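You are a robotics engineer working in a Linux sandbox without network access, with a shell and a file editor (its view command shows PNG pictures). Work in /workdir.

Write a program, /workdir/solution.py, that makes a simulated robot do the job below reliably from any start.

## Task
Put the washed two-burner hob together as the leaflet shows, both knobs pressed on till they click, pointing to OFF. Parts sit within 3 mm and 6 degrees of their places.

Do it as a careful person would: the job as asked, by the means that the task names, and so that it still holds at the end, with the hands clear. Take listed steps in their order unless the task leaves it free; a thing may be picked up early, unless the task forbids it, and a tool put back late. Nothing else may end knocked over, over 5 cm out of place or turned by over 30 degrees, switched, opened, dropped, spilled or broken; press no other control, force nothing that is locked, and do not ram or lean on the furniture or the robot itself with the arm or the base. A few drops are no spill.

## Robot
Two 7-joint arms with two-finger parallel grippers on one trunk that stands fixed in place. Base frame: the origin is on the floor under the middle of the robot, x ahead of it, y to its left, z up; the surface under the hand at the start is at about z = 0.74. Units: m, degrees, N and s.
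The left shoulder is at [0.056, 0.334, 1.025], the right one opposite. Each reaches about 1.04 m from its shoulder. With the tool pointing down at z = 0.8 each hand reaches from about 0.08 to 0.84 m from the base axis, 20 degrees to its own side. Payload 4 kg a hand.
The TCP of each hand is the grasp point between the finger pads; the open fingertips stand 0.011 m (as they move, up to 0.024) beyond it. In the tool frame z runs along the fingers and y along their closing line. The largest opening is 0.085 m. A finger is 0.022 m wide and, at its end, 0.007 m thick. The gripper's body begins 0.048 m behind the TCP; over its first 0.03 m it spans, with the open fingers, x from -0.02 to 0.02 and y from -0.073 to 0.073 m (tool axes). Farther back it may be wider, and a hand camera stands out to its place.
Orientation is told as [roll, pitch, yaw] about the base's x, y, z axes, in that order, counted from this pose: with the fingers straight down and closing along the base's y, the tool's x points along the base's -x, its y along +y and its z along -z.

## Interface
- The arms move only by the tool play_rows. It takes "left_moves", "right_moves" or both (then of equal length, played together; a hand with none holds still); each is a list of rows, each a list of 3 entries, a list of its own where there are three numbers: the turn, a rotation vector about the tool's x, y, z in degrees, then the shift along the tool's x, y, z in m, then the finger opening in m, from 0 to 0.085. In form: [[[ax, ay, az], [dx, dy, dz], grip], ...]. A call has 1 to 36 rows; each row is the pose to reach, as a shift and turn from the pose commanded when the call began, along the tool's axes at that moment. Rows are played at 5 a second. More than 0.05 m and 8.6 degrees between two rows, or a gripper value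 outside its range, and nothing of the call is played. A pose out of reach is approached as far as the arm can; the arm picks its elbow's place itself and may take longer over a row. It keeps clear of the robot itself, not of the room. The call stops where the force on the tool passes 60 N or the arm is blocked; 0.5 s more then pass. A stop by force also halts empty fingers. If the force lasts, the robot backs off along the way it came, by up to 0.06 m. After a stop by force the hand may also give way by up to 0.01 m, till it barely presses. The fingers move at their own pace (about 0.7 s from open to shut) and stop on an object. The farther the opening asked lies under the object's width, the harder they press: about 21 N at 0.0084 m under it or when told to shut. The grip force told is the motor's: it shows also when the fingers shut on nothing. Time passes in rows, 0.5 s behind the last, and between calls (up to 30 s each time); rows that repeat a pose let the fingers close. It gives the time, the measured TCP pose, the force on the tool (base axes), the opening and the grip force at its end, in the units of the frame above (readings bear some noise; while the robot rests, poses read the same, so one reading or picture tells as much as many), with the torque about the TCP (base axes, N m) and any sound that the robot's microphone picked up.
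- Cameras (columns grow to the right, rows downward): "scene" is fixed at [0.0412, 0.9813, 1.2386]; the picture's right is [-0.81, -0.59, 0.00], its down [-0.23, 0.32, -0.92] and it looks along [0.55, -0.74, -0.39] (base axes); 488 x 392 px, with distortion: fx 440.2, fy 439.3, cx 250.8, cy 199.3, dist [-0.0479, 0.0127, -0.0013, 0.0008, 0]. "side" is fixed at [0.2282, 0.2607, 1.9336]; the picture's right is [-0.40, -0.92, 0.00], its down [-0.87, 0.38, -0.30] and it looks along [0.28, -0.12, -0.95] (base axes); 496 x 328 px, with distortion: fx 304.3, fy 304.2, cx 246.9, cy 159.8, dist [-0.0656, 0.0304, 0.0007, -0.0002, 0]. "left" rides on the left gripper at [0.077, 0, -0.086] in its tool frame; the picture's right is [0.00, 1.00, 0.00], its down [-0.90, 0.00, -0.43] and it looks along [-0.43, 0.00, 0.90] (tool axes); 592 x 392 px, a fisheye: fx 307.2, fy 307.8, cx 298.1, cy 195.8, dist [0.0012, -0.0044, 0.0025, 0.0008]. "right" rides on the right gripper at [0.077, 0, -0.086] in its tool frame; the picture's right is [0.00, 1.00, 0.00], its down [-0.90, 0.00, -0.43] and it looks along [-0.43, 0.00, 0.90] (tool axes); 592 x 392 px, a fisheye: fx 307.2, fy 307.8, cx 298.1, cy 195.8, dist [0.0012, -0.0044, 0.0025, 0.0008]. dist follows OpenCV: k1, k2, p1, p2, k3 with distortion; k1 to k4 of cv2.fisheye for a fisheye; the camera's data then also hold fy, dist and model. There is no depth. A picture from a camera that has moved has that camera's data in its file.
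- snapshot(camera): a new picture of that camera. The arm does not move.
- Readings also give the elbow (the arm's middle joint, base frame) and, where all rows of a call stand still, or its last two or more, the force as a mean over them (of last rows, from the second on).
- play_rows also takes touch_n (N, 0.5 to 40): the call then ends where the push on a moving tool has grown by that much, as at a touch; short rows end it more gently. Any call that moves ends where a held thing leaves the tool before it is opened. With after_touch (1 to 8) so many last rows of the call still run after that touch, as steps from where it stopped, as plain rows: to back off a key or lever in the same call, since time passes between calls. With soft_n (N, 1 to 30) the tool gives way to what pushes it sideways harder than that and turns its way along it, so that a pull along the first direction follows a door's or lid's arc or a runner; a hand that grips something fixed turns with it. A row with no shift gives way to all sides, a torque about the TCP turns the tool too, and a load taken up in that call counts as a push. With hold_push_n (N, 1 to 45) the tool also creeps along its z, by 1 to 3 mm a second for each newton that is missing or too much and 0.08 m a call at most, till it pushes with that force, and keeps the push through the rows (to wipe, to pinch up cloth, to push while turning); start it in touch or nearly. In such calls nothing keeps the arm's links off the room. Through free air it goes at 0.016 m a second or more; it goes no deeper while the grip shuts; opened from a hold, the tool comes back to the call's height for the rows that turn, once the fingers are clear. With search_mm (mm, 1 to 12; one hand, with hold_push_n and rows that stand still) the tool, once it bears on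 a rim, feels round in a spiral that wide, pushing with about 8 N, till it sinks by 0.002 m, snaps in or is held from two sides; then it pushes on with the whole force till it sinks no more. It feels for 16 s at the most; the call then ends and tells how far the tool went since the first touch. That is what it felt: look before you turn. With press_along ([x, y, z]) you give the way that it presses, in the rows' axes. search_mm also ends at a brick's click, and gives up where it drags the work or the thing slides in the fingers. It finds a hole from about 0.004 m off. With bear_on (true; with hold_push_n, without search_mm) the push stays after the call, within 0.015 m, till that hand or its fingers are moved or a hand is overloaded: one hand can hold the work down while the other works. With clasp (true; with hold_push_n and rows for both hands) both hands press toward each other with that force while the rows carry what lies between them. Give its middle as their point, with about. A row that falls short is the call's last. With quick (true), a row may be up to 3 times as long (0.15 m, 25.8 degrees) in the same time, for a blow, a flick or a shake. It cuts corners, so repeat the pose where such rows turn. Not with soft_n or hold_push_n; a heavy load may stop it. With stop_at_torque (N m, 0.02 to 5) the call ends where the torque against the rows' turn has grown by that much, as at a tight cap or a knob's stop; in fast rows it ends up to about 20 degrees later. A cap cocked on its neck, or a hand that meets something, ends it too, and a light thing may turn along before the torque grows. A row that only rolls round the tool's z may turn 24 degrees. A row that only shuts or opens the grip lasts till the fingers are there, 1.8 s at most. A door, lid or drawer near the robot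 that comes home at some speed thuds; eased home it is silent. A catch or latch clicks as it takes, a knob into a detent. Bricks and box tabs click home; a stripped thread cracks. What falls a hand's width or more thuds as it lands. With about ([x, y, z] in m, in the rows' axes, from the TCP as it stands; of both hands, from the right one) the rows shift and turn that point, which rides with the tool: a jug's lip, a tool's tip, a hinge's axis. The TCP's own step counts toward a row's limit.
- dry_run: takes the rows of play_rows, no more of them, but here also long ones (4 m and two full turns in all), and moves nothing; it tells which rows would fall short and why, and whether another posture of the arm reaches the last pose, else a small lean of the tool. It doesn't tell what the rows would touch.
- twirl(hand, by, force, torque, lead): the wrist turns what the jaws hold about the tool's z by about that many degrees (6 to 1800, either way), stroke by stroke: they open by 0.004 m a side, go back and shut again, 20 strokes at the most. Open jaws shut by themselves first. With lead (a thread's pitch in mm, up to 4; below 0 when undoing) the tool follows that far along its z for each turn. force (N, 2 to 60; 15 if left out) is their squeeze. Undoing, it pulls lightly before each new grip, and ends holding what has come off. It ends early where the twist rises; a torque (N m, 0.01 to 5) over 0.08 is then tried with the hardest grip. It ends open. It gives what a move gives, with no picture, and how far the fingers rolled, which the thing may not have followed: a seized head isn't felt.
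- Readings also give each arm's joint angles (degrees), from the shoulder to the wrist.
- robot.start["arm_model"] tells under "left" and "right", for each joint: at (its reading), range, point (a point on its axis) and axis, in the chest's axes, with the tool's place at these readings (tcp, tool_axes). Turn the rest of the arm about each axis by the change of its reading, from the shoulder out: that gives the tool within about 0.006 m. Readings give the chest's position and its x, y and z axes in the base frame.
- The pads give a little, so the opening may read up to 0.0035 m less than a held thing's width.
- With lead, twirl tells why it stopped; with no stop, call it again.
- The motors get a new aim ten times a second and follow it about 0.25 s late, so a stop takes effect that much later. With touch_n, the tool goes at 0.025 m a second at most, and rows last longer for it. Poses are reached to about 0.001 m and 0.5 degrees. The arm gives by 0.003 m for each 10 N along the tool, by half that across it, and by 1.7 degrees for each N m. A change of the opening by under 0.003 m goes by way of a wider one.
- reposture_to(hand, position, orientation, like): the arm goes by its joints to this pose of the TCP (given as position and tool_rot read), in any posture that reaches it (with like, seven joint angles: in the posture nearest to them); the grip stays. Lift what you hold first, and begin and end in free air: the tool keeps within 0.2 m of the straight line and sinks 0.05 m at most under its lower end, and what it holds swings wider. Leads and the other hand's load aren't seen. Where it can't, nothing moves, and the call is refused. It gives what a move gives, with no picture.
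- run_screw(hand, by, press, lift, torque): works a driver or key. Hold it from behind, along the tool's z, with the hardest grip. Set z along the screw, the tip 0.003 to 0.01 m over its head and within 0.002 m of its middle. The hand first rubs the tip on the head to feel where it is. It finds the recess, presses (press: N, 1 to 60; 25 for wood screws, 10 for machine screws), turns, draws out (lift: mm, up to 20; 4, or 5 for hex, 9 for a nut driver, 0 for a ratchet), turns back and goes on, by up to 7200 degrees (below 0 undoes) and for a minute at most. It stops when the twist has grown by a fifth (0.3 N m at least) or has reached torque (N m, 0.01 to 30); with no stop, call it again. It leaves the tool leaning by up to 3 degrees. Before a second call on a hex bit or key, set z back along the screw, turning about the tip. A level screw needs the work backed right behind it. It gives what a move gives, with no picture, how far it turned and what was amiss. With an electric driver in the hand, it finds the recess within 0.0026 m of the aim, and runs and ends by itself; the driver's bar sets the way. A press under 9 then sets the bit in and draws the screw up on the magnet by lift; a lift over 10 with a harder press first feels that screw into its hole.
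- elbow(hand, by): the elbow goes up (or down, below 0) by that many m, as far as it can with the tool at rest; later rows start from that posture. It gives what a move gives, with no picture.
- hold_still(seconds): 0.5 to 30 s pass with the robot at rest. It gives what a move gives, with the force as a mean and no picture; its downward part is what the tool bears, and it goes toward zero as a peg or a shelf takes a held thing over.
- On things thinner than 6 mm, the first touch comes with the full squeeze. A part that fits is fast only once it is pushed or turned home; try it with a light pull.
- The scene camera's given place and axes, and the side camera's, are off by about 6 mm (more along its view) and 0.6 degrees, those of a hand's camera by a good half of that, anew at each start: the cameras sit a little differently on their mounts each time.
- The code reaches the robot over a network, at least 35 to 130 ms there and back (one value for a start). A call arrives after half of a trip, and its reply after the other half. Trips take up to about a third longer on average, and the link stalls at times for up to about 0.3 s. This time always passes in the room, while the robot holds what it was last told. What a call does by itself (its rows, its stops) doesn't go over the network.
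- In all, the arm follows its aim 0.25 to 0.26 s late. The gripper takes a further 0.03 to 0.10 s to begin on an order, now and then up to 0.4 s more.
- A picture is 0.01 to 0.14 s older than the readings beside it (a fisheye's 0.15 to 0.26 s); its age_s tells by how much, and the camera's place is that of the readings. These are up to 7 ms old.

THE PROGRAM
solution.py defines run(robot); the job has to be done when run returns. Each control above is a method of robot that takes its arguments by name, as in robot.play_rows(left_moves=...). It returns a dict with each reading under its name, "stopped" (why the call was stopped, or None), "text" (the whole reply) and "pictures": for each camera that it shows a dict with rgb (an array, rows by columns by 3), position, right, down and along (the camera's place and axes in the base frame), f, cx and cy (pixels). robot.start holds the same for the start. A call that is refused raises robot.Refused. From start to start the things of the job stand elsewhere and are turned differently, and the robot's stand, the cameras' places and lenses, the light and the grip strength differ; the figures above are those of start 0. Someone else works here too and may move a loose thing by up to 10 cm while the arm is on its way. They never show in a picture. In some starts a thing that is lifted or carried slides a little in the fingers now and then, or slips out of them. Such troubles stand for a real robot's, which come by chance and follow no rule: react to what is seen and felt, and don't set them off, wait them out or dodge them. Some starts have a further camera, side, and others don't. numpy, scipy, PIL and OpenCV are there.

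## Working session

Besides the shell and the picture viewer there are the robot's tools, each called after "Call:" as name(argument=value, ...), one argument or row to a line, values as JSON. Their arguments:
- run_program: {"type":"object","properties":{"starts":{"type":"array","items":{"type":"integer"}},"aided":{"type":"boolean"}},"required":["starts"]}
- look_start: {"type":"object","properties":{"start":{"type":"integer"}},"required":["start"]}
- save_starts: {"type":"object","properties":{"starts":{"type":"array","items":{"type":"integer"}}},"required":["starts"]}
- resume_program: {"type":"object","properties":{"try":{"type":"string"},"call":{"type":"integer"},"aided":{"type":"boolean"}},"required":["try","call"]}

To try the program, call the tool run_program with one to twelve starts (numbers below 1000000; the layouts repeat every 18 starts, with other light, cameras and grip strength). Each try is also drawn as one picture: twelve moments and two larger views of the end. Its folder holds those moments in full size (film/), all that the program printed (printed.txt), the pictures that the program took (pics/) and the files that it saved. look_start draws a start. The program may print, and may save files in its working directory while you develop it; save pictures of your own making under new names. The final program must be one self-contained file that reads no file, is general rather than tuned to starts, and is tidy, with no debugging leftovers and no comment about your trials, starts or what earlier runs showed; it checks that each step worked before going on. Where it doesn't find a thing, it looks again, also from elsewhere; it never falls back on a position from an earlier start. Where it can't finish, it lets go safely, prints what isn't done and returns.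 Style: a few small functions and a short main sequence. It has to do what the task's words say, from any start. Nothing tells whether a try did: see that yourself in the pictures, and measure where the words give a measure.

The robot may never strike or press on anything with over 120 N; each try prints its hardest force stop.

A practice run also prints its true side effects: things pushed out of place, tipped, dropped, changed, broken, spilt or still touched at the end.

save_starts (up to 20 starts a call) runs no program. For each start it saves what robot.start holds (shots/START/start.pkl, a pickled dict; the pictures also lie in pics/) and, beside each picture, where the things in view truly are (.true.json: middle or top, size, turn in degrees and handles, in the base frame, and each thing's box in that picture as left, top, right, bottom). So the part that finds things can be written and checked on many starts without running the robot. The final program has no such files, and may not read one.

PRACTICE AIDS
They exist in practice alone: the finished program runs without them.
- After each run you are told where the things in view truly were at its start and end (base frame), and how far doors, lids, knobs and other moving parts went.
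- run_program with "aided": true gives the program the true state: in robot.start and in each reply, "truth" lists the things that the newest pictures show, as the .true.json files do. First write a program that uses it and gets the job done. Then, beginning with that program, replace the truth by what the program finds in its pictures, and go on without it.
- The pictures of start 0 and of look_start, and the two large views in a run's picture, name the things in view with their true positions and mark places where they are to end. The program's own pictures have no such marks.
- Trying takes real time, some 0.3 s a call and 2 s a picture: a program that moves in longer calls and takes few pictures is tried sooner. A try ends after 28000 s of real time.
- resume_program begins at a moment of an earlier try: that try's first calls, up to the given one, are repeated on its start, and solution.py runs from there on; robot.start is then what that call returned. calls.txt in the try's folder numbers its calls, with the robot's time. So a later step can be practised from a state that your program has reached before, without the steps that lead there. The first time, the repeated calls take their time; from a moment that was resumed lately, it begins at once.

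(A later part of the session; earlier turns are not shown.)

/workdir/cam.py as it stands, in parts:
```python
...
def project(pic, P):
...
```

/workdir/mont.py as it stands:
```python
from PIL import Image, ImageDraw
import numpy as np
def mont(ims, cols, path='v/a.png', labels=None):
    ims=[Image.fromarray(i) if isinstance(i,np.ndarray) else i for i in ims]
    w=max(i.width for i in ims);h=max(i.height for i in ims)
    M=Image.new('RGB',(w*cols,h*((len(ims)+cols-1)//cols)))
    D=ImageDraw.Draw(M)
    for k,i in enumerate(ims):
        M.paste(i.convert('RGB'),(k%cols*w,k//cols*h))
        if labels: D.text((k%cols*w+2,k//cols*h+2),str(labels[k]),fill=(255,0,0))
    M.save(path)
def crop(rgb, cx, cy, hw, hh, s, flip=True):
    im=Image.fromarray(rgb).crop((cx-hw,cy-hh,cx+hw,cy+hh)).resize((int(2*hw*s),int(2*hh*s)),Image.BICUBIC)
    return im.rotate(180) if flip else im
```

```bash
cd /workdir; cat > lib1.py <<'E'
import numpy as np, cv2, pickle, os
from scipy.spatial.transform import Rotation as Rot
np.set_printoptions(precision=2, suppress=True, linewidth=200)
R0 = np.diag([-1.0, 1.0, -1.0])

def rot(roll=0, pitch=0, yaw=0):
    return Rot.from_euler('xyz', [roll, pitch, yaw], degrees=True).as_matrix() @ R0

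def tip(w):
    return np.interp(w, [0, .015, .03, .045, .06, .085], [.0241, .0242, .0236, .0219, .0189, .011])

class Arm:
    def __init__(s, robot, name):
        s.robot, s.name = robot, name
        s.grip = 0.085
        s.take(robot.start)
        s.cp, s.cR, s.var = s.p.copy(), s.R.copy(), 0.3
    def take(s, r):
        s.r = r
        s.p = np.array(r[s.name + '_position'], float)
        s.R = rot(*r[s.name + '_tool_rot'])
        s.w = r[s.name + '_gripper_width']
        s.f = np.array(r[s.name + '_force'])
        return r
    def blend(s, k):
        s.cp = s.cp + k * (s.p - s.cp)
        s.cR = Rot.from_rotvec(k * Rot.from_matrix(s.R @ s.cR.T).as_rotvec()).as_matrix() @ s.cR
    def play(s, rows, **kw):
        r = s.take(s.robot.play_rows(**{s.name + '_moves': rows}, **kw))
        d = s.cR @ np.array(rows[-1][1]); n = np.linalg.norm(d)
        if r['stopped'] and n > 1e-6:
            d = d / n * ((s.p - s.cp) @ d / n)
        s.cp = s.cp + d
        s.cR = s.cR @ Rot.from_rotvec(rows[-1][0], degrees=True).as_matrix()
        off = np.linalg.norm(s.p - s.cp) > 0.005 or Rot.from_matrix(s.R @ s.cR.T).magnitude() > 0.03
        if off or {'hold_push_n', 'soft_n'} & set(kw):
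            s.blend(1.0); s.var = 1.0
        elif r['stopped']:
            s.var += 0.3
        elif n > 0.01:
            k = s.var / (s.var + 1); s.blend(k); s.var = s.var * (1 - k) + 0.005
        return r
    def rows(s, p, R, step=0.04, turn=7.5, n=1):
        d = s.cR.T @ (np.asarray(p) - s.cp)
        v = Rot.from_matrix(s.cR.T @ R).as_rotvec(degrees=True)
        n = max(n, int(np.ceil(np.linalg.norm(d) / step)), int(np.ceil(np.linalg.norm(v) / turn)))
        return [[(v * k / n).tolist(), (d * k / n).tolist(), s.grip] for k in range(1, n + 1)]
    def go(s, p, R=None, step=0.04, turn=7.5, **kw):
        R = s.cR if R is None else R
        rows = s.rows(p, R, step, turn)
        while len(rows) > 36:
            s.play(rows[:36], **kw)
            if s.r['stopped']: return s.r
            rows = s.rows(p, R, step, turn)
        return s.play(rows, **kw)
    def goz(s, z, **kw):
        return s.go([s.cp[0], s.cp[1], z], **kw)
    def set_grip(s, g):
        s.grip = g
        return s.play([[[0, 0, 0], [0, 0, 0], g]])
    def snap(s):
        r = s.robot.snapshot(camera=s.name)
        pic = r['pictures'][s.name]
        pic['tcp'], pic['R'], pic['w'] = s.p.copy(), s.R.copy(), s.w
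        return pic
    def aim(s, target, dist, R):
        along = R @ np.array([-0.4328, 0, 0.9015])
        cam = np.asarray(target) - dist * along
        return cam - R @ np.array([0.077, 0, -0.086])
    def say(s, tag):
        print(tag, s.p * 1000, 'w %.1f' % (s.w * 1000), s.r[s.name + '_finger_force'], s.f, s.r[s.name + '_wrist_torque'], (s.r['stopped'] or '')[:70], s.r.get('sound', ''))
E
cat > /tmp/main.py <<'E'

def run(robot):
    T = robot.start.get('truth')
    L, Rr = Arm(robot, 'left'), Arm(robot, 'right')
    out = {}
    show = np.array([0.45, 0.1, 1.05])
    Rv = rot(0, -64.35, 90)
    Rr.go([0.45, -0.15, 1.1], rot(0, -30, 60))
    def views(nm, c, dist):
        for k, pit in enumerate([-64.35, -100]):
            R = rot(0, pit, 90)
            Rr.go(Rr.aim(c, dist, R), R); Rr.say('view')
            out[f'{nm}_{k}'] = Rr.snap(); out[f'{nm}_{k}']['held'] = (L.p.copy(), L.R.copy())
        Rr.go(Rr.aim(c, dist + 0.1, Rv), Rv)
    def get(n): return np.array([t for t in T if t['name'] == n and t['centre'][1] > 0][0]['centre'])
    for nm, off, w, ztip, yaw in [('big burner cup', [0, 0], 0.06, 0.767, 0), ('small flame crown', [0, 0], 0.048, 0.746, 0), ('big burner disc', [0, 0], 0.06, 0.744, 0), ('control knob', [0, 0], 0.03, 0.748, 90),
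                             ('spill dish', [0, 0.056], 0.045, 0.7412, 0), ('pot rest', [-0.0545 * np.cos(np.radians(18)), -0.0545 * np.sin(np.radians(18))], 0.005, 0.772, 18)]:
        c = get(nm)[:2] + off
        L.go([*c, 0.9], rot(0, 0, yaw)); L.set_grip(min(0.085, w + 0.016))
        z = ztip + tip(w)
        L.goz(z + 0.025); L.goz(z, step=0.005, touch_n=5); L.say(nm + ' down')
        out[nm + '_pre'] = L.snap()
        L.set_grip(0.0); L.say('shut')
        L.goz(z + 0.03, step=0.01); L.say('up')
        out[nm + '_hand'] = L.snap()
        L.goz(0.95)
        L.go(show, rot(0, 0, 90 if w > 0.01 and 'dish' not in nm else yaw)); L.take(robot.hold_still(seconds=2)); L.say('show')
        if 'dish' in nm: views(nm, show + [0, -0.056, -0.016], 0.23)
        elif 'rest' in nm: views(nm, show + [0.05, 0.017, -0.035], 0.23)
        else: views(nm, show + [0, 0, -0.025], 0.165)
        L.go([*c, 0.9], rot(0, 0, yaw)); L.goz(z + 0.02); L.goz(z - 0.003, step=0.004, touch_n=4); L.say('put')
        L.set_grip(min(0.085, w + 0.016)); L.goz(0.9)
    pickle.dump(out, open('leaf.pkl', 'wb'))
E
cat lib1.py /tmp/main.py > solution.py
```

```text
(no output)
```

Call:
run_program(
  starts=[11],
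  aided=true,
)

```text
start 11: the program ran to its end; ended at 170 s after 127 calls; force stops 1, the hardest at 65 N; side effects: none; picture: runs/006_start11/film.png
truly, at the start (base frame, m): big burner cup middle [0.317, 0.222, 0.758], turned -108.0 degrees; spill dish middle [0.444, 0.388, 0.746], turned -87.0 degrees; big flame crown middle [0.309, -0.105, 0.748], turned 50.0 degrees; big burner disc middle [0.306, 0.327, 0.747], turned 143.0 degrees; pot rest middle [0.689, 0.465, 0.763], turned 18.0 degrees; small burner cup middle [0.323, -0.203, 0.758], turned -131.0 degrees; spill dish middle [0.529, -0.355, 0.746], turned -89.0 degrees; small flame crown middle [0.314, 0.126, 0.748], turned -78.0 degrees; small burner disc middle [0.336, -0.324, 0.747], turned 31.0 degrees; pot rest middle [0.734, -0.366, 0.763], turned 47.0 degrees; control knob middle [0.318, 0.041, 0.751], turned -77.0 degrees; control knob middle [0.315, -0.024, 0.751], turned -78.0 degrees; two-burner hob middle [0.521, 0.023, 0.779], turned -90.0 degrees; hob leaflet middle [0.796, 0.082, 0.873], turned -91.0 degrees
truly, at the end (base frame, m): big burner cup middle [0.316, 0.222, 0.758], turned -107.0 degrees; spill dish middle [0.445, 0.373, 0.746], turned -85.0 degrees; big flame crown middle [0.309, -0.105, 0.748], turned 50.0 degrees; big burner disc middle [0.306, 0.327, 0.747], turned 143.0 degrees; pot rest middle [0.689, 0.465, 0.763], turned 18.0 degrees; small burner cup middle [0.323, -0.203, 0.758], turned -131.0 degrees; spill dish middle [0.529, -0.355, 0.746], turned -89.0 degrees; small flame crown middle [0.315, 0.125, 0.748], turned -77.0 degrees; small burner disc middle [0.336, -0.324, 0.747], turned 31.0 degrees; pot rest middle [0.734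, -0.366, 0.763], turned 47.0 degrees; control knob middle [0.348, 0.048, 0.756], turned -95.0 degrees; control knob middle [0.315, -0.024, 0.751], turned -78.0 degrees; two-burner hob middle [0.521, 0.023, 0.779], turned -90.0 degrees; hob leaflet middle [0.796, 0.082, 0.873], turned -91.0 degrees
topped in row 6 (left hand): the force on the tool changed by as much 
big burner disc down [306.6 328.1 761.8] w 75.9 0.0 [ 0.   0.7 -0.5] [0.01, 0.02, 0.02]  
shut [306.6 328.  762.2] w 60.1 44.7 [-0.6  0.   2.6] [0.05, 0.0, -0.01]  
up [305.3 327.4 792.7] w 60.1 44.9 [-0.1 -0.4 -0.6] [-0.01, -0.01, 0.03]  
show [ 450.1  100.2 1051.4] w 60.1 45.0 [ 0.1  0.  -1.5] [0.0, -0.02, 0.02]  
view [ 449.    31.2 1057.4] w 85.2 0.1 [-0.6 -0.1 -0.4] [-0.01, -0.04, 0.0]  
view [ 449.1   31.2 1057.4] w 85.2 0.1 [-0.3  0.7  0.1] [0.0, 0.0, -0.02]  
put [306.7 327.3 762.2] w 60.1 44.4 [-0.1  0.8 -0.4] [-0.02, 0.01, 0.01] stopped in row 6 (left hand): the force on the tool changed by as much 
control knob down [318.3  41.1 774.3] w 45.6 0.1 [ 0.  -0.4  0.5] [0.0, 0.01, -0.03] stopped in row 6 (left hand): the force on the tool changed by as much 
shut [318.3  41.1 774.8] w 31.6 44.5 [-0.2  0.   2.3] [-0.02, 0.0, -0.02]  
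up [317.7  40.9 801.2] w 31.6 44.8 [ 0.1  0.1 -0.6] [0.01, 0.01, -0.01]  
show [ 450.8   99.9 1048.7] w 31.6 45.1 [-0.7  0.1 -0.2] [0.02, -0.02, 0.0]  
view [ 449.    31.3 1057.4] w 85.2 0.0 [ 0.3  0.4 -0.1] [0.02, 0.01, 0.01]  
view [ 449.    31.3 1057.4] w 85.2 0.2 [0.2 0.1 0. ] [0.0, 0.04, -0.01]  
put [367.1  51.4 840.5] w 31.6 44.5 [-1.2  0.8  0.4] [-0.03, 0.0, -0.01] stopped in row 2 (left hand): the force on the tool changed by as much 
spill dish down [445.6 440.2 765.4] w 61.0 0.0 [ 0.5 -0.4  0.4] [0.0, -0.01, 0.02]  
shut [446.4 440.9 767.2] w 16.7 44.7 [-0.6  0.6  4.8] [-0.04, -0.02, -0.08]  
up [446.3 440.5 794.2] w 16.7 44.7 [ 0.4 -0.3 -0.6] [0.06, 0.0, 0.01]  
show [ 449.1  104.6 1049.4] w 16.7 44.4 [-1.7  9.9 -0.2] [0.2, -0.02, 0.11]  
view [448.5  -9.7 985.1] w 85.0 0.4 [  1.2 -10.5  -1.3] [0.45, 0.12, -0.23]  
view [448.5  -9.7 985.1] w 85.0 0.8 [ 1.2 -9.6 -2. ] [0.43, 0.08, -0.19]  
put [444.3 441.8 767.4] w 16.7 45.0 [-1.3  0.1  1.7] [-0.28, 0.06, -0.05] stopped in row 6 (left hand): the force on the tool changed by as much 
pot rest down [636.4 445.9 795.9] w 21.6 0.1 [ 0.  -0.6  0.7] [0.01, 0.01, -0.02]  
shut [636.3 446.  795.8] w 0.0 36.3 [ 0.4 -0.2 -0.3] [0.0, 0.0, 0.0]  
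up [635.8 446.4 825.4] w 0.0 36.3 [ 0.1  1.1 -0.3] [0.02, -0.01, -0.02]  
show [ 450.3   99.7 1048.2] w 0.0 36.0 [0.1 0.1 0. ] [0.04, -0.01, 0.01]  
view [446.8  -5.1 984.5] w 85.0 0.1 [0.5 1.  0.1] [0.02, 0.03, 0.01]  
view [446.8  -5.1 984.5] w 85.0 0.0 [ 0.1  0.3 -0.3] [0.02, 0.01, 0.0]  
put [637.1 446.9 794. ] w 0.0 36.0 [0.2 0.5 1.2] [0.03, 0.03, -0.01]
```

```bash
cd /workdir; cat $(ls -d runs/* | tail -1)/printed.txt | head -24 | cut -c1-250; python3 -c "
from mont import *
import pickle,glob
d=pickle.load(open(sorted(glob.glob('runs/*'))[-1]+'/leaf.pkl','rb'))
ks=[f'{n}_{k}' for k in range(2) for n in ['big burner cup','small flame crown','big burner disc','control knob'] ]
mont([crop(d[k]['rgb'],298,196,70,65,2.8) for k in ks],4,labels=ks)
ks=[f'{n}_{k}' for k in range(2) for n in ['spill dish','pot rest'] ]
mont([crop(d[k]['rgb'],298,196,140,80,2.8) for k in ks],2,'v/b.png',labels=ks)
"
```

```text
big burner cup down [316.9 221.6 785.6] w 76.6 0.0 [-0.3  0.7  0.3] [0.04, 0.03, -0.01]  
shut [317.  221.7 786.5] w 58.4 43.5 [0.5 0.5 0.4] [-0.02, 0.02, -0.02]  
up [316.6 220.5 817.7] w 58.4 43.4 [-0.2 -0.1 -1.1] [0.02, -0.02, -0.05]  
show [ 450.9  100.5 1049.4] w 58.4 42.9 [ 0.1  0.2 -0.6] [-0.05, 0.0, 0.04]  
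view [ 448.5   39.5 1059. ] w 85.2 0.1 [-0.3  0.8 -1. ] [0.0, 0.02, -0.01]  
view [ 448.8   39.4 1059.4] w 85.2 0.2 [-1.3 -0.5 -0.1] [0.01, 0.01, -0.02]  
put [316.5 221.7 786.9] w 58.4 42.5 [-0.2 -0.5  0.1] [0.0, 0.01, 0.03] stopped in row 6 (left hand): the force on the tool changed by as much 
small flame crown down [314.6 126.5 767.5] w 64.5 0.1 [-0.8  0.9  0.6] [0.01, 0.02, -0.01]  
shut [314.7 126.6 767.9] w 46.6 44.4 [-0.6  0.4 -0.2] [0.0, 0.02, -0.02]  
up [314.5 125.9 797.4] w 46.6 44.5 [-0.1 -0.3 -1.3] [0.0, 0.0, 0.02]  
show [ 449.   101.5 1049.8] w 46.6 43.9 [ 0.4 -0.7 -1.8] [0.01, 0.02, 0.02]  
view [ 448.9   32.6 1058. ] w 85.2 0.1 [0.  0.  0.1] [0.0, 0.02, 0.0]  
view [ 448.9   32.6 1058. ] w 85.2 0.0 [-0.3  0.   0.3] [-0.02, 0.02, 0.02]  
put [315.3 125.3 767.7] w 46.6 44.0 [-1.2 -0.3 -0.4] [0.0, 0.01, 0.01] stopped in row 6 (left hand): the force on the tool changed by as much 
big burner disc down [306.6 328.1 761.8] w 75.9 0.0 [ 0.   0.7 -0.5] [0.01, 0.02, 0.02]  
shut [306.6 328.  762.2] w 60.1 44.7 [-0.6  0.   2.6] [0.05, 0.0, -0.01]  
up [305.3 327.4 792.7] w 60.1 44.9 [-0.1 -0.4 -0.6] [-0.01, -0.01, 0.03]  
show [ 450.1  100.2 1051.4] w 60.1 45.0 [ 0.1  0.  -1.5] [0.0, -0.02, 0.02]  
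view [ 449.    31.2 1057.4] w 85.2 0.1 [-0.6 -0.1 -0.4] [-0.01, -0.04, 0.0]  
view [ 449.1   31.2 1057.4] w 85.2 0.1 [-0.3  0.7  0.1] [0.0, 0.0, -0.02]  
put [306.7 327.3 762.2] w 60.1 44.4 [-0.1  0.8 -0.4] [-0.02, 0.01, 0.01] stopped in row 6 (left hand): the force on the tool changed by as much 
control knob down [318.3  41.1 774.3] w 45.6 0.1 [ 0.  -0.4  0.5] [0.0, 0.01, -0.03] stopped in row 6 (left hand): the force on the tool changed by as much 
shut [318.3  41.1 774.8] w 31.6 44.5 [-0.2  0.   2.3] [-0.02, 0.0, -0.02]  
up [317.7  40.9 801.2] w 31.6 44.8 [ 0.1  0.1 -0.6] [0.01, 0.01, -0.01]  
```

View /workdir/v/a.png

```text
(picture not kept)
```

View /workdir/v/b.png

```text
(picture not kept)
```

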